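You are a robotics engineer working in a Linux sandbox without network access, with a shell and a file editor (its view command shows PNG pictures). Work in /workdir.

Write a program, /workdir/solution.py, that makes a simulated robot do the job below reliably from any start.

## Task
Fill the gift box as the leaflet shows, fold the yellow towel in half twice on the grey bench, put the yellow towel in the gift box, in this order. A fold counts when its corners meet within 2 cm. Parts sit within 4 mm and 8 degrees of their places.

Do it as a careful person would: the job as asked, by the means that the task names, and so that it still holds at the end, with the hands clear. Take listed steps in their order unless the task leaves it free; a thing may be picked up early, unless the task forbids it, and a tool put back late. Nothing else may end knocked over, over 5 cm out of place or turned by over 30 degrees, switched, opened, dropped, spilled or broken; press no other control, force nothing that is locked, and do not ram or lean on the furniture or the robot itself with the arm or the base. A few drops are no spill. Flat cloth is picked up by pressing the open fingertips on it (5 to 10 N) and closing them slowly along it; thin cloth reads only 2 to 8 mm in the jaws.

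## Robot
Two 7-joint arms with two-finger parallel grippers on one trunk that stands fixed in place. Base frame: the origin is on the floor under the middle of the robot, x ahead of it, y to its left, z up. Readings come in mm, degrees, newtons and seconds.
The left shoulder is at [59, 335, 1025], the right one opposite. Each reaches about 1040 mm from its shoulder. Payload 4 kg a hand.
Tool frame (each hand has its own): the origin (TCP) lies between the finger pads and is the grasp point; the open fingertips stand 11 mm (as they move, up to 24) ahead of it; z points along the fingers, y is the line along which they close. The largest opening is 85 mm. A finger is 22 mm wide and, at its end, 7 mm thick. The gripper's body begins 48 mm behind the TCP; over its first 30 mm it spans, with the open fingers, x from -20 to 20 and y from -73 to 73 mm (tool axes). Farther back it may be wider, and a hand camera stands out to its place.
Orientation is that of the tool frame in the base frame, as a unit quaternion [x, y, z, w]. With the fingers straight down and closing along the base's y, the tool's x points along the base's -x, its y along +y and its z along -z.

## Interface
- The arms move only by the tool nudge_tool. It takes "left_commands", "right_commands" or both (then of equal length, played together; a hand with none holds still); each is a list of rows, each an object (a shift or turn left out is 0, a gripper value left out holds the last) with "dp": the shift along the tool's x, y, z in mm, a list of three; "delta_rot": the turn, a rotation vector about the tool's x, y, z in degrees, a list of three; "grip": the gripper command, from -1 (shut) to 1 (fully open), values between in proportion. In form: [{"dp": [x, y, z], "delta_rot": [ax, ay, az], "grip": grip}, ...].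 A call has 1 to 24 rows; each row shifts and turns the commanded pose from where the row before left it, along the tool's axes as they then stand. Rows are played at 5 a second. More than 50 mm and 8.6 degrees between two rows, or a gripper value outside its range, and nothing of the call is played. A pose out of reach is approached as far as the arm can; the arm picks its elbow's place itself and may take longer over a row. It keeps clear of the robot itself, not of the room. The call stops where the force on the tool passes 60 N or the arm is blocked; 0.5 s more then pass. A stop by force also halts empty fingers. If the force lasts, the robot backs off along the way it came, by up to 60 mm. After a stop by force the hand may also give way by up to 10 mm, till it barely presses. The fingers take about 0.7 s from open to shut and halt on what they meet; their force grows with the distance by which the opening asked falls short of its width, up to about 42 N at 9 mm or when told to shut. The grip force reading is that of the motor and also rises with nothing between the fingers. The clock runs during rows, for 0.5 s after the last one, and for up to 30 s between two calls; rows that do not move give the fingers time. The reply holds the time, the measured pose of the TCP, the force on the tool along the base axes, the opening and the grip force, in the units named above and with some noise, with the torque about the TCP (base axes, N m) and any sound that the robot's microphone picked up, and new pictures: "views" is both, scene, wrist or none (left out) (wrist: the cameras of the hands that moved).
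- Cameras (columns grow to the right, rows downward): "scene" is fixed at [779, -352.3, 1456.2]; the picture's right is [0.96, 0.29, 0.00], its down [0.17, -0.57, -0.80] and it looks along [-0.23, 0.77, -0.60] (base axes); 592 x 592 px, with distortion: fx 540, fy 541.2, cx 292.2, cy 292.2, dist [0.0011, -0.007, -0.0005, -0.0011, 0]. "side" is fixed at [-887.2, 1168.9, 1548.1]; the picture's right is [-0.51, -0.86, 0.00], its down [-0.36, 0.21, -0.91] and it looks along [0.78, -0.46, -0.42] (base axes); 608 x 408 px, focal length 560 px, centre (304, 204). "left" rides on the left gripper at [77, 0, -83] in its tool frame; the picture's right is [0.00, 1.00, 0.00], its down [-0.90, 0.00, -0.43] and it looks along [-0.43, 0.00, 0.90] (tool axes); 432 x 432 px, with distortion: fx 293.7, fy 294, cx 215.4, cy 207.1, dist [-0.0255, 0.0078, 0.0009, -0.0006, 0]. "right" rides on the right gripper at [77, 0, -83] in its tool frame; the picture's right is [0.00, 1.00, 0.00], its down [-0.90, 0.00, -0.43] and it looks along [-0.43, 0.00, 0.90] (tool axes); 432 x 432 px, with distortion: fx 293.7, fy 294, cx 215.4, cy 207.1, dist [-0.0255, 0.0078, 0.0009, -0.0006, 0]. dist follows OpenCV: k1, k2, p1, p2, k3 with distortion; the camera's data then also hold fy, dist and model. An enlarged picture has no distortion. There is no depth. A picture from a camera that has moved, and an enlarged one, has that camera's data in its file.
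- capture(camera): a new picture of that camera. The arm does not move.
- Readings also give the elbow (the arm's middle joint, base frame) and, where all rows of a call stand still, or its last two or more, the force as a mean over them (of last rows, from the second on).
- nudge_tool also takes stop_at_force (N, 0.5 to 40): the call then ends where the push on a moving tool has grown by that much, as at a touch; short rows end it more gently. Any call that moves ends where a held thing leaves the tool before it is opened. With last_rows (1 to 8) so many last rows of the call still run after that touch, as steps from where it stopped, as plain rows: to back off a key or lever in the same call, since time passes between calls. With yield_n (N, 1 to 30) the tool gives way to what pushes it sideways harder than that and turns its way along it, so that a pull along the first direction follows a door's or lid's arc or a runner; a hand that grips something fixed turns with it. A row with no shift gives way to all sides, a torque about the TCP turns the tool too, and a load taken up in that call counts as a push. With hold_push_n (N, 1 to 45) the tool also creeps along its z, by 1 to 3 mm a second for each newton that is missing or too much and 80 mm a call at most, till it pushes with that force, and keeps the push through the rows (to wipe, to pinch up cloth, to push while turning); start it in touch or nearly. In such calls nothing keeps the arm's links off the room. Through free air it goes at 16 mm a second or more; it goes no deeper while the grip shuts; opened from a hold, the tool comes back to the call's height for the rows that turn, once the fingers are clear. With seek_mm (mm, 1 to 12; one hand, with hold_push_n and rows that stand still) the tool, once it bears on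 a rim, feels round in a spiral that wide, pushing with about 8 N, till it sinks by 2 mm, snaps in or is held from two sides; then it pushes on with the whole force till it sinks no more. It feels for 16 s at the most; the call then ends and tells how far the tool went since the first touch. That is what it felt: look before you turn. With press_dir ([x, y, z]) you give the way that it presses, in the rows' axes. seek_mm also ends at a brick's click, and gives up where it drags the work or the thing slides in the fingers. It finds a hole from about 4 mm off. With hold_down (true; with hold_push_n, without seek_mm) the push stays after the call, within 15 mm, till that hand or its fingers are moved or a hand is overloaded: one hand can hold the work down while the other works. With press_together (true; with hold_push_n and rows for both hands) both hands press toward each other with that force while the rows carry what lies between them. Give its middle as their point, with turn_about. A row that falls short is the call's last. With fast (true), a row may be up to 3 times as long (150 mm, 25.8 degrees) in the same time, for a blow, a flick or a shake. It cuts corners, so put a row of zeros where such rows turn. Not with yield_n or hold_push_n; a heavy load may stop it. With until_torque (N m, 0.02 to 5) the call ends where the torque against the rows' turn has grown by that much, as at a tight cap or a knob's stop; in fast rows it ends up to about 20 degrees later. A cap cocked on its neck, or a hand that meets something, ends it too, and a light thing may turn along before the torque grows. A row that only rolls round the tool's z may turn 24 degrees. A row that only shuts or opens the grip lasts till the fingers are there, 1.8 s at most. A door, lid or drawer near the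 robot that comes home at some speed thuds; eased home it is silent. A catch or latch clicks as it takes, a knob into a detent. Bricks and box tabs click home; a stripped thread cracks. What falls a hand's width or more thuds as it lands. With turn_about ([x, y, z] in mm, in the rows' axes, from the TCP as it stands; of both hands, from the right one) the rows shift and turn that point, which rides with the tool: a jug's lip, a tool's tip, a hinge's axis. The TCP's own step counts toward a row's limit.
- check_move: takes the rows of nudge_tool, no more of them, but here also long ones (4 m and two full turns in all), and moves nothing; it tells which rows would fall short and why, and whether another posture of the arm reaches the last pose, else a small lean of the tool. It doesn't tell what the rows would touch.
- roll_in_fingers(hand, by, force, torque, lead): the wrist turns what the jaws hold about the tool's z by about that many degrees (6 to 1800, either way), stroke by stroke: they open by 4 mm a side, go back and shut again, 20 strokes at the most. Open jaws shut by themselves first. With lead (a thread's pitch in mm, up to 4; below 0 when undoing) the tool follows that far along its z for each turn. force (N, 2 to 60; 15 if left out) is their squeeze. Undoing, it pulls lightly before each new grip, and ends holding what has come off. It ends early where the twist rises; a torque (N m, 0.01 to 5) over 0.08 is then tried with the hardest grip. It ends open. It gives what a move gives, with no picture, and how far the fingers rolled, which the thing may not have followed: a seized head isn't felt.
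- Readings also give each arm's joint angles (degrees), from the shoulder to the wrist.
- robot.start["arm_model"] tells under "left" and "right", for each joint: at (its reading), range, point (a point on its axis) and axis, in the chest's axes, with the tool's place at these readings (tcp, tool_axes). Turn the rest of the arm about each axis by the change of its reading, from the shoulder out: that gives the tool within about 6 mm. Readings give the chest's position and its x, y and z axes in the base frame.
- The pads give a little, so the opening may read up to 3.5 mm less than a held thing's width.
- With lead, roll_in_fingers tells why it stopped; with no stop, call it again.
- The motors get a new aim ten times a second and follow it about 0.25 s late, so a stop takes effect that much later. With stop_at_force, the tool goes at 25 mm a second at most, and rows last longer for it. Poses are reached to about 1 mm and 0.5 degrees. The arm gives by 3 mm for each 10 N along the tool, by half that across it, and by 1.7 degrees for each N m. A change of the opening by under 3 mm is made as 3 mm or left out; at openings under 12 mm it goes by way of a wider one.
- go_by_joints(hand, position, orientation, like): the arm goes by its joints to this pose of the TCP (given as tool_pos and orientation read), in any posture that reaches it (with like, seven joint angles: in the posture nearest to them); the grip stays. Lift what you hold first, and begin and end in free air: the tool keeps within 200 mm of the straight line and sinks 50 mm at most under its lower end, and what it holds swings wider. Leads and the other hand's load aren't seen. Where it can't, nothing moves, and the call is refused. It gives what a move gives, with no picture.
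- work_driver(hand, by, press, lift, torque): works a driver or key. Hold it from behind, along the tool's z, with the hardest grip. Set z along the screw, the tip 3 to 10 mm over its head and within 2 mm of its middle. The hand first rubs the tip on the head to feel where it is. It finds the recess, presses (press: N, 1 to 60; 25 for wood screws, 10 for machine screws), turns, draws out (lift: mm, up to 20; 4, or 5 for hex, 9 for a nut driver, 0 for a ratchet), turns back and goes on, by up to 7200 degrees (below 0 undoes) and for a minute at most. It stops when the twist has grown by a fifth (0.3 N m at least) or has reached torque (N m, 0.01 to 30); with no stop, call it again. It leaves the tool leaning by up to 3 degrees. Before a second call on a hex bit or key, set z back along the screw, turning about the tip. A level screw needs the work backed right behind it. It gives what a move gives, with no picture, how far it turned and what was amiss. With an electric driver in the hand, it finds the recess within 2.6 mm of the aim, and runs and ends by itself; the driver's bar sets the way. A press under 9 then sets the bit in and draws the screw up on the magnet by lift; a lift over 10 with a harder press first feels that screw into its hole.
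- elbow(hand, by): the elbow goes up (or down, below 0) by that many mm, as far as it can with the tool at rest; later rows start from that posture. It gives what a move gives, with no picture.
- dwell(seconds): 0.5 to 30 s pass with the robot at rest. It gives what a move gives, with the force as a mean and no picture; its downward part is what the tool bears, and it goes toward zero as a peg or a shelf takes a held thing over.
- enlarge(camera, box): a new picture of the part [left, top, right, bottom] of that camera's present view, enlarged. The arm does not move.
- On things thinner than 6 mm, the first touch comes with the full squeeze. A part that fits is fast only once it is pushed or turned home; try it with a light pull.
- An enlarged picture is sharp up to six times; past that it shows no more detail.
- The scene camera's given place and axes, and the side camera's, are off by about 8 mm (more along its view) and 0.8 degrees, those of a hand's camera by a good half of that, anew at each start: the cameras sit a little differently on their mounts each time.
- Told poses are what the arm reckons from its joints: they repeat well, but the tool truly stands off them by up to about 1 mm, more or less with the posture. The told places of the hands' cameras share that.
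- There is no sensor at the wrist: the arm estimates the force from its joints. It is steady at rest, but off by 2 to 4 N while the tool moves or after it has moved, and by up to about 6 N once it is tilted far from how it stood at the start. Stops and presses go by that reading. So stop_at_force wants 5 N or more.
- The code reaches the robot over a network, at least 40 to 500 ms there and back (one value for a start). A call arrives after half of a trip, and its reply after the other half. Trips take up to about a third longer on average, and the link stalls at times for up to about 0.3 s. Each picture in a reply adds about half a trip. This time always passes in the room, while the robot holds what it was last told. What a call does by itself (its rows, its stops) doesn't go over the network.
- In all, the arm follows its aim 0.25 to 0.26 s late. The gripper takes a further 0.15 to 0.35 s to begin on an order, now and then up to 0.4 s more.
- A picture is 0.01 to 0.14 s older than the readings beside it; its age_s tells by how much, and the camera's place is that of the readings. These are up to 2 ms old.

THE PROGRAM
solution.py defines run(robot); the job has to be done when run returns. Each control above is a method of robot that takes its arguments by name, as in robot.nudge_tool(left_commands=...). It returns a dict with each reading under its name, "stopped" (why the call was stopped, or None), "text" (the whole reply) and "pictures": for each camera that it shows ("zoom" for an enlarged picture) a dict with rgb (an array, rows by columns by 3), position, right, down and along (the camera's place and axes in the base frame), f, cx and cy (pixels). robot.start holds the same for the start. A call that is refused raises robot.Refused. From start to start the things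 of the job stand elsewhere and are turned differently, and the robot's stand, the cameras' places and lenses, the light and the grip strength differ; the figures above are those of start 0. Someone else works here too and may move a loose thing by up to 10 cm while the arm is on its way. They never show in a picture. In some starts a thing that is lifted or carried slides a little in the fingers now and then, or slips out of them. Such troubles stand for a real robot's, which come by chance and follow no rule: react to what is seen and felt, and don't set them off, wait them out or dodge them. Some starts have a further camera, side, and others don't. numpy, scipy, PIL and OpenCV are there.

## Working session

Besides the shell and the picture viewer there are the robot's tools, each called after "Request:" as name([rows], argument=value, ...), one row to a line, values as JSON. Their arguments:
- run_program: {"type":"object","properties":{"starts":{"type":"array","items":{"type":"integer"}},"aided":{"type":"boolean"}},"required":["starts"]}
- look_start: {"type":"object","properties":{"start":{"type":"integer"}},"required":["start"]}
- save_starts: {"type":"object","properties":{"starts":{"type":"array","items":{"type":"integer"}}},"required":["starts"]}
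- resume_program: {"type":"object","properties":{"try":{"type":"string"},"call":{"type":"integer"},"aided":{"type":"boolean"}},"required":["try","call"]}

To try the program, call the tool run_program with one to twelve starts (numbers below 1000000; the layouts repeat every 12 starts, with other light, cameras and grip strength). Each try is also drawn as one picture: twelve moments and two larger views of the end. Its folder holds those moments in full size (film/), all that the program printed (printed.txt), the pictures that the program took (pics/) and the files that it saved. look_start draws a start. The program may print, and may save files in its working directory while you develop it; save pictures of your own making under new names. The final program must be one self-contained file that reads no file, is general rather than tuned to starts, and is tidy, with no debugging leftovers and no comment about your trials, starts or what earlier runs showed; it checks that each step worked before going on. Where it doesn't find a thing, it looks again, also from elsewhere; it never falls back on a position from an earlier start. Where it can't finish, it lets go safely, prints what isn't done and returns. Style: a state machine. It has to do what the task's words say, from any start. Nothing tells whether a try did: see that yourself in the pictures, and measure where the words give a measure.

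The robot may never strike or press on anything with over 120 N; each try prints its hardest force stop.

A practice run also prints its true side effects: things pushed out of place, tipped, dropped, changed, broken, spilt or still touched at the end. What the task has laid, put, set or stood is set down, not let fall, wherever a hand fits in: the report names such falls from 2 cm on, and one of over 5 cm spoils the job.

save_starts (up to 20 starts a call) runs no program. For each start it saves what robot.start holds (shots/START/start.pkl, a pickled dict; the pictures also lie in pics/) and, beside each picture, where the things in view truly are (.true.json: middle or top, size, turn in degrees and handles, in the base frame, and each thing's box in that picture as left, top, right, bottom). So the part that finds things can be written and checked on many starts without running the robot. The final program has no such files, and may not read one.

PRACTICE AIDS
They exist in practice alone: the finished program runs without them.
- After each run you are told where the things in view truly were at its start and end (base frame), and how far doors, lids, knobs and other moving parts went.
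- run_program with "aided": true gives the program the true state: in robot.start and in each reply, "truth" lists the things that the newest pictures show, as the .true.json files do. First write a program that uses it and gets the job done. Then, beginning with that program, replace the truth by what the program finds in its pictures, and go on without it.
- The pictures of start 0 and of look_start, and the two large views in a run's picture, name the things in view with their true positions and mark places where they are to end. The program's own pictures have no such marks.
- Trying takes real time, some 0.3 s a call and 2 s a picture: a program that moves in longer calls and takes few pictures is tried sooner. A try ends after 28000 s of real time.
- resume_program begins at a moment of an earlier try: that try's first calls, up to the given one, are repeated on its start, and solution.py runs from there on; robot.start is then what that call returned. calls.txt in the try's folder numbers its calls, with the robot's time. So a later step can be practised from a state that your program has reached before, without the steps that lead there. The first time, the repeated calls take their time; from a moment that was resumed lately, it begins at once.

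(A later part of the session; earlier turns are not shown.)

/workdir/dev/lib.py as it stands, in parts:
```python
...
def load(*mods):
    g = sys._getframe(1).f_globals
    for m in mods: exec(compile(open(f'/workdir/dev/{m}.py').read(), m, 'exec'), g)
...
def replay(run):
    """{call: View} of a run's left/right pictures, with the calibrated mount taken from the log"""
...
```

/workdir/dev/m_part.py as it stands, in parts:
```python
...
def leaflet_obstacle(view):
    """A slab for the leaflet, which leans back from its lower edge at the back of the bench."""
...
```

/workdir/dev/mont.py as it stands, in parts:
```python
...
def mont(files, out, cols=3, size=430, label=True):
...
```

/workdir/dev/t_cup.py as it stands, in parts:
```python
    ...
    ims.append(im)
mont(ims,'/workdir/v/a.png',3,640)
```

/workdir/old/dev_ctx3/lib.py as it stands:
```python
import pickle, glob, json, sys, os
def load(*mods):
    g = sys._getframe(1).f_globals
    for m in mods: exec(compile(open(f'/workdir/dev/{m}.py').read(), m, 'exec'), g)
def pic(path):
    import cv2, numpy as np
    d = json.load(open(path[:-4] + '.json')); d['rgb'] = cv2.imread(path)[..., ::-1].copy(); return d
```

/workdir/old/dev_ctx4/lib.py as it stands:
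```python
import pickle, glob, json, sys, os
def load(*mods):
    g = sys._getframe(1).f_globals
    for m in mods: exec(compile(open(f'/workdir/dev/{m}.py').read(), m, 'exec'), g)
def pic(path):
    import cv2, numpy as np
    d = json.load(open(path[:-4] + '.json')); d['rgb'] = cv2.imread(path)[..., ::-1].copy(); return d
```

Request:
run_program(starts=[49,51,54,55,58,59], aided=true)

```text
start 49: the program ran to its end; ended at 1917 s after 1150 calls; force stops 0; side effects: fan beads is still touched; picture: runs/043_start49/film.png
truly, at the start (base frame, mm): gift box middle [783.0, 183.0, 758.0], turned -46.0 degrees; orange souvenir cup middle [462.0, 789.0, 760.0], turned -38.0 degrees; green sticker roll middle [330.0, 659.0, 772.0], turned 119.0 degrees; purple pin box middle [298.0, 603.0, 774.0], turned 140.0 degrees; pink bead box middle [378.0, 694.0, 779.0], turned -62.0 degrees; red face paint stick middle [367.0, 776.0, 775.0], turned -134.0 degrees; blue face paint stick middle [188.0, 590.0, 775.0], turned 135.0 degrees; black face paint stick middle [373.0, 600.0, 784.0], turned -135.0 degrees; teal face paint stick middle [289.0, 468.0, 775.0], turned -145.0 degrees; yellow towel middle [572.0, 416.0, 771.0], its own corners [[503.0, 330.0, 743.0], [582.0, 407.0, 743.0], [622.0, 511.0, 753.0], [535.0, 372.0, 808.0]], 17% lying open; grey bench top [948.0, 325.0, 740.0], turned -45.0 degrees; gift box top [817.0, 148.0, 744.0], turned -46.0 degrees; keepsake board middle [343.0, 633.0, 751.0], turned -45.0 degrees; leaflet middle [766.0, 615.0, 873.0], turned -48.0 degrees
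truly, at the end (base frame, mm): gift box middle [783.0, 183.0, 758.0], turned -46.0 degrees; orange souvenir cup middle [462.0, 789.0, 760.0], turned -38.0 degrees; green sticker roll middle [678.0, 245.0, 777.0], turned -170.0 degrees; purple pin box middle [650.0, 397.0, 765.0], turned 136.0 degrees; pink bead box middle [281.0, 849.0, 875.0], turned -120.0 degrees; red face paint stick middle [409.0, 495.0, 775.0], turned -159.0 degrees; blue face paint stick middle [188.0, 590.0, 775.0], turned 135.0 degrees; black face paint stick middle [373.0, 600.0, 784.0], turned -135.0 degrees; teal face paint stick middle [289.0, 468.0, 775.0], turned -145.0 degrees; yellow towel middle [572.0, 416.0, 771.0], its own corners [[503.0, 330.0, 743.0], [581.0, 407.0, 743.0], [622.0, 511.0, 753.0], [536.0, 372.0, 808.0]], 17% lying open; grey bench top [948.0, 325.0, 740.0], turned -45.0 degrees; gift box top [817.0, 148.0, 744.0], turned -46.0 degrees; keepsake board middle [343.0, 633.0, 751.0], turned -45.0 degrees
time up

start 51: the program ran to its end; ended at 748 s after 448 calls; force stops 0; side effects: none; picture: runs/043_start51/film.png
truly, at the start (base frame, mm): gift box middle [767.0, 231.0, 758.0], turned 21.0 degrees; orange souvenir cup middle [382.0, 762.0, 780.0], turned 92.0 degrees; green sticker roll middle [293.0, 640.0, 772.0], turned 46.0 degrees; purple pin box middle [236.0, 613.0, 774.0], turned -42.0 degrees; pink bead box middle [419.0, 670.0, 779.0], turned -33.0 degrees; red face paint stick middle [259.0, 506.0, 775.0], turned -33.0 degrees; blue face paint stick middle [201.0, 679.0, 775.0], turned 160.0 degrees; black face paint stick middle [353.0, 682.0, 784.0], turned 58.0 degrees; teal face paint stick middle [209.0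, 550.0, 775.0], turned -56.0 degrees; yellow towel middle [539.0, 490.0, 762.0], its own corners [[467.0, 407.0, 743.0], [553.0, 472.0, 743.0], [599.0, 587.0, 743.0], [392.0, 437.0, 743.0]], 29% lying open; grey bench top [912.0, 361.0, 740.0], turned -45.0 degrees; gift box top [813.0, 248.0, 744.0], turned 21.0 degrees; keepsake board middle [330.0, 666.0, 751.0], turned -42.0 degrees
truly, at the end (base frame, mm): gift box middle [768.0, 231.0, 758.0], turned 21.0 degrees; orange souvenir cup middle [694.0, 96.0, 785.0], turned 13.0 degrees; green sticker roll middle [670.0, 160.0, 777.0], turned -3.0 degrees; purple pin box middle [645.0, 224.0, 779.0], turned -159.0 degrees; pink bead box middle [623.0, 284.0, 784.0], turned -159.0 degrees; red face paint stick middle [746.0, 116.0, 789.0], turned 145.0 degrees; blue face paint stick middle [722.0, 178.0, 789.0], turned 85.0 degrees; black face paint stick middle [698.0, 241.0, 789.0], turned 0.0 degrees; teal face paint stick middle [674.0, 305.0, 789.0], turned -125.0 degrees; yellow towel middle [819.0, 256.0, 757.0], its own corners [[841.0, 378.0, 747.0], [855.0, 365.0, 752.0], [849.0, 367.0, 756.0], [836.0, 368.0, 765.0]], 27% lying open; grey bench top [912.0, 361.0, 740.0], turned -45.0 degrees; gift box top [813.0, 249.0, 744.0], turned 21.0 degrees
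Done: the parts are in their places, and the towel lies folded twice in the box.

start 54: the program ran to its end; ended at 2059 s after 1315 calls; force stops 0; side effects: none; picture: runs/043_start54/film.png
truly, at the start (base frame, mm): gift box middle [789.0, 216.0, 758.0], turned -25.0 degrees; orange souvenir cup middle [339.0, 776.0, 780.0], turned -46.0 degrees; green sticker roll middle [250.0, 517.0, 769.0], turned -98.0 degrees; purple pin box middle [160.0, 648.0, 769.0], turned 123.0 degrees; pink bead box middle [252.0, 732.0, 770.0], turned -144.0 degrees; red face paint stick middle [354.0, 596.0, 775.0], turned -43.0 degrees; blue face paint stick middle [387.0, 803.0, 775.0], turned 23.0 degrees; black face paint stick middle [206.0, 610.0, 784.0], turned 1.0 degrees; teal face paint stick middle [270.0, 652.0, 784.0], turned 172.0 degrees; yellow towel middle [574.0, 469.0, 771.0], its own corners [[502.0, 385.0, 743.0], [583.0, 461.0, 742.0], [628.0, 563.0, 753.0], [544.0, 427.0, 815.0]], 17% lying open; grey bench top [912.0, 361.0, 740.0], turned -45.0 degrees; gift box top [833.0, 195.0, 744.0], turned -25.0 degrees; keepsake board middle [308.0, 668.0, 751.0], turned -45.0 degrees
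truly, at the end (base frame, mm): gift box middle [789.0, 216.0, 758.0], turned -25.0 degrees; orange souvenir cup middle [640.0, 174.0, 785.0], turned -109.0 degrees; green sticker roll middle [669.0, 236.0, 777.0], turned -34.0 degrees; purple pin box middle [698.0, 299.0, 779.0], turned -25.0 degrees; pink bead box middle [726.0, 358.0, 784.0], turned 155.0 degrees; red face paint stick middle [690.0, 151.0, 789.0], turned -101.0 degrees; blue face paint stick middle [718.0, 211.0, 789.0], turned -36.0 degrees; black face paint stick middle [206.0, 610.0, 784.0], turned 1.0 degrees; teal face paint stick middle [775.0, 333.0, 789.0], turned -2.0 degrees; yellow towel middle [574.0, 469.0, 771.0], its own corners [[502.0, 385.0, 743.0], [583.0, 461.0, 742.0], [628.0, 563.0, 753.0], [544.0, 427.0, 815.0]], 17% lying open; grey bench top [912.0, 361.0, 740.0], turned -45.0 degrees; gift box top [833.0, 195.0, 744.0], turned -25.0 degrees; keepsake board middle [308.0, 668.0, 751.0], turned -45.0 degrees
solution.py:1010: RuntimeWarning: invalid value encountered in scalar divide
  return float(seen / area), float(right / area)
time up

start 55: the program ran to its end; ended at 655 s after 397 calls; force stops 0; side effects: none; picture: runs/043_start55/film.png
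truly, at the start (base frame, mm): gift box middle [801.0, 200.0, 758.0], turned 21.0 degrees; orange souvenir cup middle [403.0, 741.0, 780.0], turned 19.0 degrees; green sticker roll middle [260.0, 683.0, 772.0], turned 124.0 degrees; purple pin box middle [241.0, 570.0, 774.0], turned 32.0 degrees; pink bead box middle [266.0, 771.0, 762.0], turned -60.0 degrees; red face paint stick middle [342.0, 694.0, 784.0], turned 150.0 degrees; blue face paint stick middle [366.0, 618.0, 784.0], turned 99.0 degrees; black face paint stick middle [458.0, 719.0, 784.0], turned 56.0 degrees; teal face paint stick middle [319.0, 797.0, 775.0], turned 48.0 degrees; yellow towel middle [573.0, 432.0, 770.0], its own corners [[514.0, 338.0, 743.0], [583.0, 424.0, 742.0], [613.0, 537.0, 754.0], [545.0, 387.0, 810.0]], 17% lying open; grey bench top [912.0, 361.0, 740.0], turned -45.0 degrees; gift box top [846.0, 217.0, 744.0], turned 21.0 degrees; keepsake board middle [326.0, 662.0, 751.0], turned -41.0 degrees
truly, at the end (base frame, mm): gift box middle [801.0, 199.0, 758.0], turned 21.0 degrees; orange souvenir cup middle [727.0, 64.0, 785.0], turned -148.0 degrees; green sticker roll middle [703.0, 127.0, 777.0], turned 63.0 degrees; purple pin box middle [678.0, 191.0, 779.0], turned 21.0 degrees; pink bead box middle [655.0, 252.0, 784.0], turned 20.0 degrees; red face paint stick middle [779.0, 83.0, 789.0], turned 74.0 degrees; blue face paint stick middle [755.0, 147.0, 789.0], turned -86.0 degrees; black face paint stick middle [730.0, 208.0, 789.0], turned -2.0 degrees; teal face paint stick middle [707.0, 271.0, 789.0], turned -15.0 degrees; yellow towel middle [854.0, 229.0, 756.0], its own corners [[864.0, 339.0, 770.0], [873.0, 347.0, 762.0], [872.0, 349.0, 752.0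], [858.0, 355.0, 747.0]], 27% lying open; grey bench top [912.0, 361.0, 740.0], turned -45.0 degrees; gift box top [846.0, 217.0, 744.0], turned 21.0 degrees
truly, parts that move: teal mailer left front ear turns from 90 (shut) to 0 (open) degrees: -0 at the start, -0 to -0 on the way, -0 at the end; teal mailer right front ear turns from 90 (shut) to 0 (open) degrees: -0 at the start, -0 to -0 on the way, -0 at the end; teal mailer right outer wall turns from 90 (shut) to 0 (open) degrees: -0 at the start, -0 to -0 on the way, -0 at the end; teal mailer front wall turns from 90 (shut) to 0 (open) degrees: 0 at the start, 0 to 0 on the way, 0 at the end
Done: the parts are in their places, and the towel lies folded twice in the box.

start 58: the program ran to its end; ended at 1154 s after 636 calls; force stops 1, the hardest at 68 N; side effects: rally towel is still touched; picture: runs/043_start58/film.png
truly, at the start (base frame, mm): gift box middle [808.0, 240.0, 758.0], turned 45.0 degrees; orange souvenir cup middle [256.0, 867.0, 760.0], turned 40.0 degrees; green sticker roll middle [230.0, 715.0, 772.0], turned -43.0 degrees; purple pin box middle [277.0, 582.0, 769.0], turned -12.0 degrees; pink bead box middle [276.0, 765.0, 779.0], turned -43.0 degrees; red face paint stick middle [233.0, 647.0, 784.0], turned 26.0 degrees; blue face paint stick middle [314.0, 684.0, 784.0], turned 42.0 degrees; black face paint stick middle [279.0, 480.0, 775.0], turned 17.0 degrees; teal face paint stick middle [139.0, 621.0, 775.0], turned 68.0 degrees; yellow towel middle [487.0, 526.0, 766.0], its own corners [[408.0, 451.0, 743.0], [499.0, 510.0, 743.0], [544.0, 625.0, 743.0], [431.0, 536.0, 803.0]], 23% lying open; grey bench top [877.0, 396.0, 740.0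], turned -45.0 degrees; gift box top [843.0, 275.0, 744.0], turned 45.0 degrees; keepsake board middle [279.0, 717.0, 751.0], turned -43.0 degrees
truly, at the end (base frame, mm): gift box middle [808.0, 239.0, 758.0], turned 46.0 degrees; orange souvenir cup middle [798.0, 86.0, 785.0], turned 180.0 degrees; green sticker roll middle [750.0, 134.0, 777.0], turned -151.0 degrees; purple pin box middle [700.0, 182.0, 779.0], turned -134.0 degrees; pink bead box middle [653.0, 226.0, 784.0], turned -135.0 degrees; red face paint stick middle [837.0, 125.0, 789.0], turned 92.0 degrees; blue face paint stick middle [789.0, 172.0, 789.0], turned -31.0 degrees; black face paint stick middle [741.0, 220.0, 789.0], turned -117.0 degrees; teal face paint stick middle [692.0, 265.0, 789.0], turned -5.0 degrees; yellow towel middle [573.0, 372.0, 960.0], its own corners [[527.0, 398.0, 1065.0], [524.0, 419.0, 1057.0], [537.0, 414.0, 1068.0], [551.0, 417.0, 1065.0]], 8% lying open; grey bench top [877.0, 396.0, 740.0], turned -45.0 degrees; gift box top [842.0, 274.0, 744.0], turned 46.0 degrees; leaflet middle [753.0, 679.0, 873.0], turned -43.0 degrees
time up

start 59: the program ran to its end; ended at 674 s after 437 calls; force stops 0; side effects: none; picture: runs/043_start59/film.png
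truly, at the start (base frame, mm): gift box middle [779.0, 220.0, 758.0], turned -64.0 degrees; orange souvenir cup middle [392.0, 849.0, 760.0], turned -36.0 degrees; green sticker roll middle [288.0, 659.0, 772.0], turned 95.0 degrees; purple pin box middle [184.0, 628.0, 774.0], turned 23.0 degrees; pink bead box middle [306.0, 739.0, 779.0], turned 66.0 degrees; red face paint stick middle [282.0, 524.0, 775.0], turned 168.0 degrees; blue face paint stick middle [227.0, 738.0, 749.0], turned -135.0 degrees; black face paint stick middle [339.0, 587.0, 775.0], turned 5.0 degrees; teal face paint stick middle [198.0, 572.0, 775.0], turned -67.0 degrees; yellow towel middle [626.0, 504.0, 764.0], its own corners [[586.0, 402.0, 743.0], [643.0, 500.0, 743.0], [635.0, 616.0, 743.0], [537.0, 401.0, 743.0]], 26% lying open; grey bench top [912.0, 361.0, 740.0], turned -45.0 degrees; gift box top [801.0, 176.0, 744.0], turned -64.0 degrees; keepsake board middle [308.0, 668.0, 751.0], turned -45.0 degrees
truly, at the end (base frame, mm): gift box middle [779.0, 220.0, 758.0], turned -64.0 degrees; orange souvenir cup middle [639.0, 282.0, 785.0], turned 165.0 degrees; green sticker roll middle [701.0, 311.0, 777.0], turned -17.0 degrees; purple pin box middle [762.0, 340.0, 779.0], turned 116.0 degrees; pink bead box middle [821.0, 369.0, 784.0], turned -64.0 degrees; red face paint stick middle [662.0, 233.0, 789.0], turned 123.0 degrees; blue face paint stick middle [723.0, 262.0, 789.0], turned -165.0 degrees; black face paint stick middle [783.0, 291.0, 789.0], turned 76.0 degrees; teal face paint stick middle [844.0, 319.0, 789.0], turned 3.0 degrees; yellow towel middle [796.0, 172.0, 758.0], its own corners [[676.0, 200.0, 757.0], [683.0, 187.0, 772.0], [679.0,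 187.0, 747.0], [683.0, 198.0, 751.0]], 26% lying open; grey bench top [912.0, 361.0, 740.0], turned -45.0 degrees; gift box top [801.0, 176.0, 744.0], turned -64.0 degrees
truly, parts that move: teal mailer left inner wall turns from 90 (shut) to 0 (open) degrees: 0 at the start, 0 to 0 on the way, 0 at the end; teal mailer right front ear turns from 90 (shut) to 0 (open) degrees: -0 at the start, -0 to -0 on the way, -0 at the end; teal mailer front wall turns from 90 (shut) to 0 (open) degrees: 0 at the start, 0 to 0 on the way, 0 at the end; teal mailer left front ear turns from 90 (shut) to 0 (open) degrees: -0 at the start, -0 to -0 on the way, -0 at the end
Done: the parts are in their places, and the towel lies folded twice in the box.
```

```bash
cd /workdir/dev; ./lg 043 'TROUBLE\|GAP\|real\|INSIDE' 150 | awk '/^==/{n=0} n++<16'
```

```text
== runs/043_start49
[95 147.2] TROUBLE put_in the box is not where it was
[1150 1916.6] real 3402.6
== runs/043_start51
[88 113.7] TROUBLE take the sticker roll is not where it was
[406 660.9] GAP1 worst 17 [[-139,44,3],[-148,54,9],[122,56,18],[139,50,7]]
[418 687.6] GAP2 worst 13 [[-148,41,3],[-156,51,9],[-152,48,14],[-144,47,21]]
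[441 735.9] GAP3 worst 19 [[327,352,7],[346,353,12],[341,350,16],[331,341,25]] [[-70,-112,3],[-79,-95,8],[-74,-99,12],[-62,-105,21]]
[445 744.2] INSIDE True [84.9,112.5]
[448 748] real 1959.9
== runs/043_start54
[396 619.1] TROUBLE choose the black face paint stick was not found
[547 862.2] TROUBLE look_again the black face paint stick was not found
[699 1098.2] TROUBLE look_again the black face paint stick was not found
[835 1308.5] TROUBLE choose the hand cannot get at the black face paint stick
[991 1553.8] TROUBLE look_again the black face paint stick was not found
[1149 1796] TROUBLE look_again the black face paint stick was not found
[1302 2031.5] TROUBLE look_again the black face paint stick was not found
[1315 2058.5] real 3401.1
== runs/043_start55
[282 423.9] TROUBLE take_ends the fingers did not get hold of the towel
[355 568.3] GAP1 worst 14 [[175,45,3],[163,39,6],[-109,57,10],[-102,53,3]]
[367 593.6] GAP2 worst 14 [[-109,63,31],[-122,58,19],[-122,59,8],[-115,54,3]]
[390 642.5] GAP3 worst 17 [[371,341,30],[372,353,22],[370,353,12],[356,348,7]] [[-60,-107,26],[-71,-112,18],[-71,-114,8],[-60,-124,3]]
[394 650.7] INSIDE True [91.9,124]
[397 654.6] real 1537.9
== runs/043_start58
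[87 120.8] TROUBLE take the sticker roll is not where it was
[435 747.1] GAP1 worst 18 [[214,44,10],[229,49,3],[-49,30,3],[-59,44,11]]
[447 775.3] GAP2 worst 19 [[-52,28,15],[-49,32,32],[-50,30,3],[-61,44,9]]
[605 1090.1] GAP1 worst 20 [[-76,45,3],[-86,54,13],[181,39,14],[201,43,8]]
[617 1116.3] GAP2 worst 16 [[-78,44,3],[-89,53,11],[-76,46,16],[-73,54,24]]
[636 1153.8] real 3424.1
== runs/043_start59
[91 115.4] TROUBLE take the sticker roll slipped from the fingers
[396 591.4] GAP1 worst 14 [[149,46,6],[161,54,3],[-117,46,3],[-125,55,7]]
[408 617] GAP2 worst 14 [[-129,46,13],[-117,54,31],[-120,48,3],[-127,56,7]]
[431 665.5] GAP3 worst 15 [[337,109,17],[351,105,32],[348,102,7],[343,113,11]] [[-78,-101,13],[-63,-101,28],[-65,-104,3],[-73,-96,7]]
[434 670] INSIDE True [78.8,110.2]
[437 673.8] real 1617.5
```

```bash
cd /workdir/dev; ./lo 043_start49 38 230 190 'SEEBOX\|HOLD\|BOARD\|\] [a-z]* \[' | head -60
```

```text
[78 103.4] PART green 163.6 [-232.8,189,32] [-0,0,100] err[-0.2,-0.3,0] tilt 0/0
[78 103.4] PART orange 136.2 [-229.7,374.3,19.9] [5.8,99.8,3.4] err[1.5,-0.3,-0.1] tilt 88/88
[78 103.4] PART pink 155.1 [-223.3,247.5,39] [-0,0,100] err[0.1,-0.5,0] tilt 0/0
[78 103.4] PART purple 162.1 [-216.5,126.7,34] [0,0,100] err[-0.9,-0.4,0] tilt 0/0
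[78 103.4] PART blue 142.6 [-285.8,40.4,35] [-0,0,100] err[-1.5,0.3,0] tilt 0/0
[78 103.4] PART red 140.6 [-288,298.2,35] [0,0,100] err[1.2,-0,0] tilt 0/0
[78 103.4] PART teal 137.7 [-128.5,24.7,35] [0,0,100] err[-1.9,-0.6,0] tilt 0/0
[82 127.6] TAKE green cost 2.1 tilt 0 down 20 open 65 edges 0.72 [1.3,0.9,0] err[1.1,0.6,0] tilt 0/0
[87 135.9] GRIP 42.8 for 43 19.7 [2.4,1.3,-0.3] [0.5,0.9,-0.6]
[92 142.5] HELD prior err[1.3,-0.6,-0.4] tilt 0.3/0 fit err[1.7,-1.6,-0.8] tilt 0.3/0
[95 147.2] TROUBLE put_in the box is not where it was
[99 154.1] FINDBOX [(0.91,246),(0.08,284),(0.06,274),(0.91,246)]
[99 154.1] BOX [423.9,172.9,0] -1.3
[103 159.6] HELD prior err[0.9,0.5,-0.3] tilt 0.2/0 fit err[0.8,0.6,-0.3] tilt 0.2/0
[108 169.4] IN (0,0) stopped in row 1 [0.4,-0,-0.2] [0.6,2.5,0.2]
[112 173.7] SITS green [0.71,0.55] 0.41 [-0,0.2,0.2] 1.8
[116 182.9] TAKE red cost 0.4 tilt 0 down 32 open 41 edges 0.48 [0.6,0.8,0] err[1.8,0.7,0] tilt 0/0
[121 192.4] GRIP 18.8 for 19 20 [2.4,0.4,0.5] [-0.1,0,0.3]
[126 197.9] HELD prior err[0.9,0.7,0.2] tilt 0.2/0 fit err[0.9,0.7,0.2] tilt 0.2/0
[128 205] ASIDE stopped in row 9 [0,-0.3,0.3] [1.5,1.1,0.3]
[134 215.1] TAKE pink cost 0.5 tilt 0 down 32 open 42 edges 0.72 [-0.5,2.2,0] err[-0.4,1.7,0] tilt 0/0
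[139 224.3] GRIP 19.6 for 20 19.4 [3,0.2,0.9] [0.3,-0.6,-0.3]
[144 230] HELD prior err[-0.8,0.1,0.1] tilt 0.2/0 fit err[-0.8,0.2,-0.1] tilt 0.4/0
[146 237] ASIDE stopped in row 1 [0.1,0.2,-0.2] [2.7,0.7,0.7]
[152 248.7] TAKE red cost 0.5 tilt 0 down 32 open 41 edges 0.50 [0.7,-0.4,0] err[1.1,0.3,-0.3] tilt 0.1/0
[157 257.6] GRIP 18.8 for 19 19.4 [0.8,0.4,2] [0.2,0.2,0.4]
[162 263.1] HELD prior err[1,-0.2,-0.8] tilt 0.8/1 fit err[1.6,0,-1.2] tilt 1.5/1
[164 269.3] ASIDE stopped in row 9 [0.5,-0,-0.2] [1.1,2.3,0.2]
[170 279.6] TAKE red cost 0.4 tilt 0 down 32 open 41 edges 0.49 [-0.8,-0.8,0] err[1.5,-0.5,-0.4] tilt 0.2/0
[175 288.6] GRIP 18.8 for 19 24 [1.8,0.4,-0.1] [-0.5,0.2,0.1]
[180 293.4] HELD prior err[0.8,0.2,-0.5] tilt 0.6/1 fit err[0.8,0.2,-0.5] tilt 0.6/1
[182 299.8] ASIDE stopped in row 9 [0.5,0.1,-0.5] [1.1,0.8,-0.8]
[188 311.6] TAKE pink cost 0.5 tilt 0 down 32 open 42 edges 0.66 [0.7,1.3,0] err[0.1,1.9,0.3] tilt 0.3/0
[193 320.6] GRIP 20 for 20 23.5 [1.9,0.5,1.2] [0.4,-0.2,-0.4]
[198 325.5] HELD prior err[0.1,1,0.7] tilt 0.3/0 fit err[-0,1.1,0.4] tilt 0.3/0
[200 331.5] ASIDE stopped in row 9 [0.5,0.3,-0.2] [0.7,1,1.8]
[206 341.2] TAKE pink cost 0.5 tilt 0 down 32 open 42 edges 0.75 [1,1,0] err[1.1,2,0.4] tilt 0.2/0
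[211 350.1] GRIP 19.6 for 20 23.1 [2.3,2.1,-0.9] [0.4,-0.1,0]
[216 354.9] HELD prior err[0,1.6,0.1] tilt 0.2/1 fit err[0.1,1.8,0.1] tilt 0.2/1
[218 361.1] ASIDE stopped in row 9 [0.8,-0.6,0.2] [2.1,0.5,-0.4]
[224 373.7] TAKE purple cost 0.7 tilt 0 down 32 open 52 edges 0.56 [1.4,-0.2,0] err[0.6,-0.6,0] tilt 0/0
[229 382.5] GRIP 29.6 for 30 19.3 [2,-0.8,0.4] [-0.2,0,0.2]
```

```bash
cd /workdir/dev; ./lo 043_start54 38 1315 150 | grep black | head -40; ./lo 043_start58 405 460 220 ; grep -n "passed\|60 N\|68" ../runs/043_start58/log.txt | grep -v "  \. nudge  l\[[^s]*$" | grep -i "force" | head -5 | cut -c1-300
```

```text
[81 102.1] black [0.12,0.61,0.1,-1.22,0.61]
[81 102.1] black [0.03,-1.25]
[260 408] black [0.1,-1.38]
[260 408] black [0.57,0.75,0.71,-0.11]
[278 434.1] black [0.2,-1.43]
[278 434.1] black [-0.64,-2.24,0.03]
[299 464.3] black [0.14,0.34,0.34,0.53,0.31]
[299 464.3] black [0.72,-0.01]
[299 464.3] black [0.59,-2.79,0.25,0.15]
[323 510.5] black [0.72,-0.14,-0.37,0.05,0.94]
[323 510.5] black [0.63,0.6,-0.36,-0.53,0.8]
[323 510.5] black [-1.51,0.43,0.37,0.35,0.28]
[358 563.1] black [0.45,0.61,0.33,0.83,0.61]
[358 563.1] black [-0.6,0.64,-0.53,0.79,0.75,-0.55]
[358 563.1] black [0.64,-0.72,-0.05,0.23]
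[379 588.8] black [0.88,0.83,0.88,1.11,1.09]
[379 588.8] black [1.08,1.11,0.04,-0.05,1.14]
[379 588.8] black [1.11,-0.14,-0.02,-0.01,1.1]
[396 619.1] black [0.59,0.59,0.77,0.56]
[396 619.1] TROUBLE choose the black face paint stick was not found
[414 647.9] black [0.02,-2.2,-0.22]
[414 647.9] black [0.53,0.79,0.59,-0.12]
[432 675.4] black [0.64,-1.52]
[432 675.4] black [0.15,0.6,0.11]
[453 706] black [0.09,0.35,0.39,0.46,0.33]
[453 706] black [0.07,0.13,0.28,0.25,0.13]
[453 706] black [0.62,-0.06]
[477 752.3] black [0.7,-0.04,-0.03,-0.39,0.94]
[477 752.3] black [0.65,0.55,0,-0.09,0.71]
[477 752.3] black [0.71,-0.04,0.68,-0.44,0.77]
[509 802.5] black [0.43,0.59,0.31,0.84,0.62]
[509 802.5] black [-0.91,-0.96,0.59,0.51,0.76,-0.83]
[509 802.5] black [0.61,-1.14,-0.96,0.47,-0.53]
[530 830.8] black [0.96,0.91,0.99,1.15,0.96]
[530 830.8] black [-0.05,1.07,-0.07,1.1,0.9]
[530 830.8] black [-0.55,1.01,0.9,0.17,0.81]
[547 862.2] black [-0.46,-0.37,-1.53]
[547 862.2] black [0.55,0.78,0.7,-0.1]
[547 862.2] TROUBLE look_again the black face paint stick was not found
[564 891] black [nan,-1.3]
[405 684.6] TAUT 190 236.8 stopped 3.7 3.7 [[214,33,62],[209,47,450],[-25,71,438],[-53,49,64]]
[413 703.1] NEAR [[-81.6,37.2,4],[196,24.9,4]] [[197,30,4],[199,133,9],[-66,150,13],[-81,42,4]]
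[419 724.3] PINCH left w 4.4 [-67,52,3] lean 2.8 c3[-12,0,14] True
[419 724.3] PINCH right w 4.4 [182,43,3] lean 6.6 c0[12,-3,1] True
[419 724.3] TOOK [-81.6,37.2,4] [196,24.9,4] [[194,40,4],[197,118,9],[-67,134,11],[-78,52,17]]
[424 735.3] CORNER left [([-49.4,23.5],0.7,[128,176],'c2[1,6,-1]')]
[424 735.3] HEM [[-49.4,23.5],[230.1,40.7]] [[202,271,179],[229,49,3],[-49,30,3],[-70,276,192]]
[426 738.3] CORNER left [([-49.3,25.4],0.2,[114,110],'c2[1,4,-1]')]
[426 738.3] HEM [[-49.3,25.4],[230.1,43]] [[214,153,99],[229,49,3],[-49,30,3],[-58,152,113]]
[428 740.4] CORNER left [([-49.8,26],0.1,[106,74],'c2[1,4,-1]')]
[429 740.4] CORNER right [([230.3,48.1],0.3,[72,100],'c1[-1,0,-1]')]
[429 740.4] HEM [[-49.3,26],[229.8,48.1]] [[215,109,54],[229,49,3],[-49,30,3],[-59,110,68]]
[431 742.3] CORNER left [([-49.8,27],0.1,[104,44],'c2[1,3,-1]')]
[432 742.3] CORNER right []
[432 742.3] HEM [[-49.8,27],[229.4,49.1]] [[214,84,31],[229,49,3],[-49,30,3],[-59,80,45]]
[433 744.2] LOW [-47,62,22] [201,69,22] [[213,68,20],[229,49,3],[-49,30,3],[-59,62,34]]
[435 747.1] GAP1 worst 18 [[214,44,10],[229,49,3],[-49,30,3],[-59,44,11]]
[438 752.1] OBLONG [-56.8,29.4,0] 2.4 [283.5,213] [290.4,217.2] 0.957
[438 752.1] EDGES [-60.7,27,0] [229.1,42.1,0] [219.9,253.8,0] [[214,44,10],[229,49,3],[-49,30,3],[-59,44,11]]
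[444 767.1] PINCH left w 7.1 [189,229,4] lean 6.7 c1[10,-178,0] True
[444 767.1] PINCH right w 7.6 [194,58,5] lean 21.7 c1[4,-7,-1] True
[444 767.1] TOOK [[194,45,18],[199,51,4],[-47,31,3],[-57,46,11]]
[445 771.1] LOW [-30,217,30] [-18,42,28] [[-14,27,39],[-15,35,26],[-50,30,3],[-61,46,11]]
[447 775.3] GAP2 worst 19 [[-52,28,15],[-49,32,32],[-50,30,3],[-61,44,9]]
[450 780.5] OBLONG [-59,25.1,0] 4.3 [142.7,214.7] [148.1,220.1] 0.932
[458 793.1] OBLONG [77.4,-36.3,0] 0.9 [143.2,219.4] [147.8,224] 0.937
147:[112 161.0]   . nudge {'stop_at_force': 7} l[222.8, 684.2, 798.1] w65.1 F[0.4, 0.7, 1.3] J[-54, 32, 2, 124, 35, 22, -97]   (2s)
255:[177 264.8]   . nudge {'stop_at_force': 6} l[653.6, 227.7, 806.8] w20.0 F[-4.0, 0.4, 0.0] J[6, 53, -6, 68, 3, 60, -56] stopped in row 11 (left hand): the force on the tool changed by as much as was asked; the commanded pose now lies on the row's line, as far along as the tool got  (5s)
311:[213 319.6]   . nudge {'stop_at_force': 7} l[311.7, 680.5, 813.0] w40.7 F[-1.7, 1.0, -0.6] J[-52, 30, 2, 123, 3, 13, -8]   (3s)
441:[293 451.2]   . nudge {'stop_at_force': 6} l[739.1, 215.5, 817.9] w18.9 F[-1.3, 1.2, -0.1] J[10, 68, -24, 39, 39, 80, 76] stopped in row 12 (left hand): the force on the tool changed by as much as was asked; the commanded pose now lies on the row's line, as far along as the tool got  (6s)
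537:[352 571.4]   . nudge {'stop_at_force': 5} r[486.8, 301.7, 768.0] w48.3 F[-1.9, 0.6, 3.0] J[64, 75, 43, 33, -49, 71, 33] stopped in row 6 (right hand): the force on the tool changed by as much as was asked; the commanded pose now lies on the row's line, as far along as the tool got  (7s)
```

```bash
cd /workdir/dev; ./lo 043_start58 458 500 250 | grep -v TIPS | head -30; grep -n "stopped" ../runs/043_start58/log.txt | grep -v "as much as was asked" | cut -c1-330 | head -5; cat > t_49.py <<'EOF'
from lib import *
load('m_geo','m_kin','m_rig','d_exp','m_col','m_out','m_box','m_part','m_hand','m_plan'); from mont import mont
note=lambda *a: print('  ',*[np.round(x,1) if isinstance(x,(np.ndarray,float)) else x for x in a])
V=replay('043_start49'); ks=[k for k in sorted(V) if 38<k<80 and V[k].whole is None]; print(ks)
for k in ks:
    print(k,[(s.half*2,p.p.round()) for s,p in leaflet_obstacle(V[k])])
mont([V[k].rgb[...,::-1] for k in ks[:4]],'/workdir/v/a.png',2,640)
EOF
python3 t_49.py
```

```text
[458 793.1] OBLONG [77.4,-36.3,0] 0.9 [143.2,219.4] [147.8,224] 0.937
[461 797.3] OBLONG [78.3,-38.9,0] 0.8 [145.4,222.6] [149.9,227.4] 0.937
[465 806.8] PINCH left w 8.5 [194,155,12] lean 0.6 c3[-114,-163,-4] True
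[467 809.5]   ! ['left hand out of reach,approached as far as the arm can: row 1']
[474 829.2] PINCH right w 3.9 [49,107,1] lean 24.4 c2[3,-11,10] True
[477 837.1] TAUT 190 220.4 stopped 7.6 3.7 [[30,100,231],[41,59,245],[206,50,450],[36,103,231]]
[479 839.6] TAUT 190 220 stopped 7.6 3.7 [[28,98,230],[40,57,244],[204,49,449],[35,102,230]]
[481 842.2] TAUT 190 220.6 stopped 7.6 3.7 [[23,97,231],[35,57,245],[202,49,449],[30,102,230]]
[494 866] NEAR None [[149,311,3],[131,189,11],[265,162,29],[156,320,9]]
[498 877.2] PINCH left w 3.7 [140,248,23] lean 0.2 c1[-10,-62,-18] True
167:[123 179.1] IN (0, 0) stopped in row 1 [0.4, -0.0, -0.4] [-0.8, 1.2, 1.2]
207:[148 221.9] IN (0, 0) stopped in row 6 [-0.0, -0.8, 20.5] [2.0, 1.3, -1.7]
219:[154 229.7] IN (0, 0) stopped in row 1 [0.1, -0.0, 0.5] [1.1, -1.3, 1.0]
256:[177 264.8] IN (0, 0) stopped in row 1 [-0.2, 0.0, 3.1] [-3.1, -2.5, 0.0]
293:[200 298.4] IN (0, 0) stopped in row 1 [0.2, 0.1, 0.4] [-2.5, -0.7, 1.5]
[41, 44, 57, 70]
41 [(array([450., 100., 330.]), array([-85., 444., 105.]))]
44 [(array([450., 100., 330.]), array([-85., 444., 105.]))]
57 [(array([450., 100., 330.]), array([124., 480., 105.]))]
70 [(array([450., 100., 330.]), array([121., 484., 105.]))]
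```

```bash
cd /workdir; ls; ls dev; wc -l dev/m_*.py solution.py; cat dev/mj
```

```text
__pycache__
dev
old
pics
runs
shots
solution.py
start0
v
cc
cl
d_exp.py
d_lim.py
d_rec.py
d_towel.py
e20.py
e21.py
e22.py
e23.py
e30.py
e31.py
e32.py
e40.py
ed.py
fake.py
fits030.pkl
fits030b.pkl
fits030c.pkl
k.py
lg
lib.py
lo
m_box.py
m_cloth.py
m_col.py
m_geo.py
m_hand.py
m_job.py
m_job1.py
m_kin.py
m_out.py
m_pack.py
m_part.py
m_plan.py
m_rig.py
mj
mk
mont.py
mounts029.pkl
mounts030.pkl
mx
pk
t_49.py
t_b.py
t_b2.py
t_c.py
t_c2.py
t_c3.py
t_carry.py
t_cup.py
t_cup2.py
t_cv.py
t_d.py
t_d2.py
t_drift.py
t_f.py
t_f2.py
t_fb.py
t_fl.py
t_g.py
t_g2.py
t_h.py
t_h2.py
t_h3.py
t_hem.py
t_l.py
t_last.py
t_lay.py
t_m.py
t_m2.py
t_ne.py
t_p.py
t_q.py
t_q2.py
t_rc.py
t_s.py
t_s2.py
t_sw.py
t_tab.py
t_v.py
x1.py
x2.py
x3.py
x4.py
x_base.py
   119 dev/m_box.py
   432 dev/m_cloth.py
    79 dev/m_col.py
   109 dev/m_geo.py
    44 dev/m_hand.py
   265 dev/m_job.py
    92 dev/m_job1.py
   109 dev/m_kin.py
   136 dev/m_out.py
   325 dev/m_pack.py
   403 dev/m_part.py
   140 dev/m_plan.py
   250 dev/m_rig.py
  2485 solution.py
  4988 total
#!/bin/sh
# dev build of the whole job; extra files (overrides) go after m_job.py
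/workdir/dev/mk m_col.py m_out.py m_box.py m_part.py m_hand.py m_plan.py m_pack.py m_cloth.py m_job.py "$@"
```

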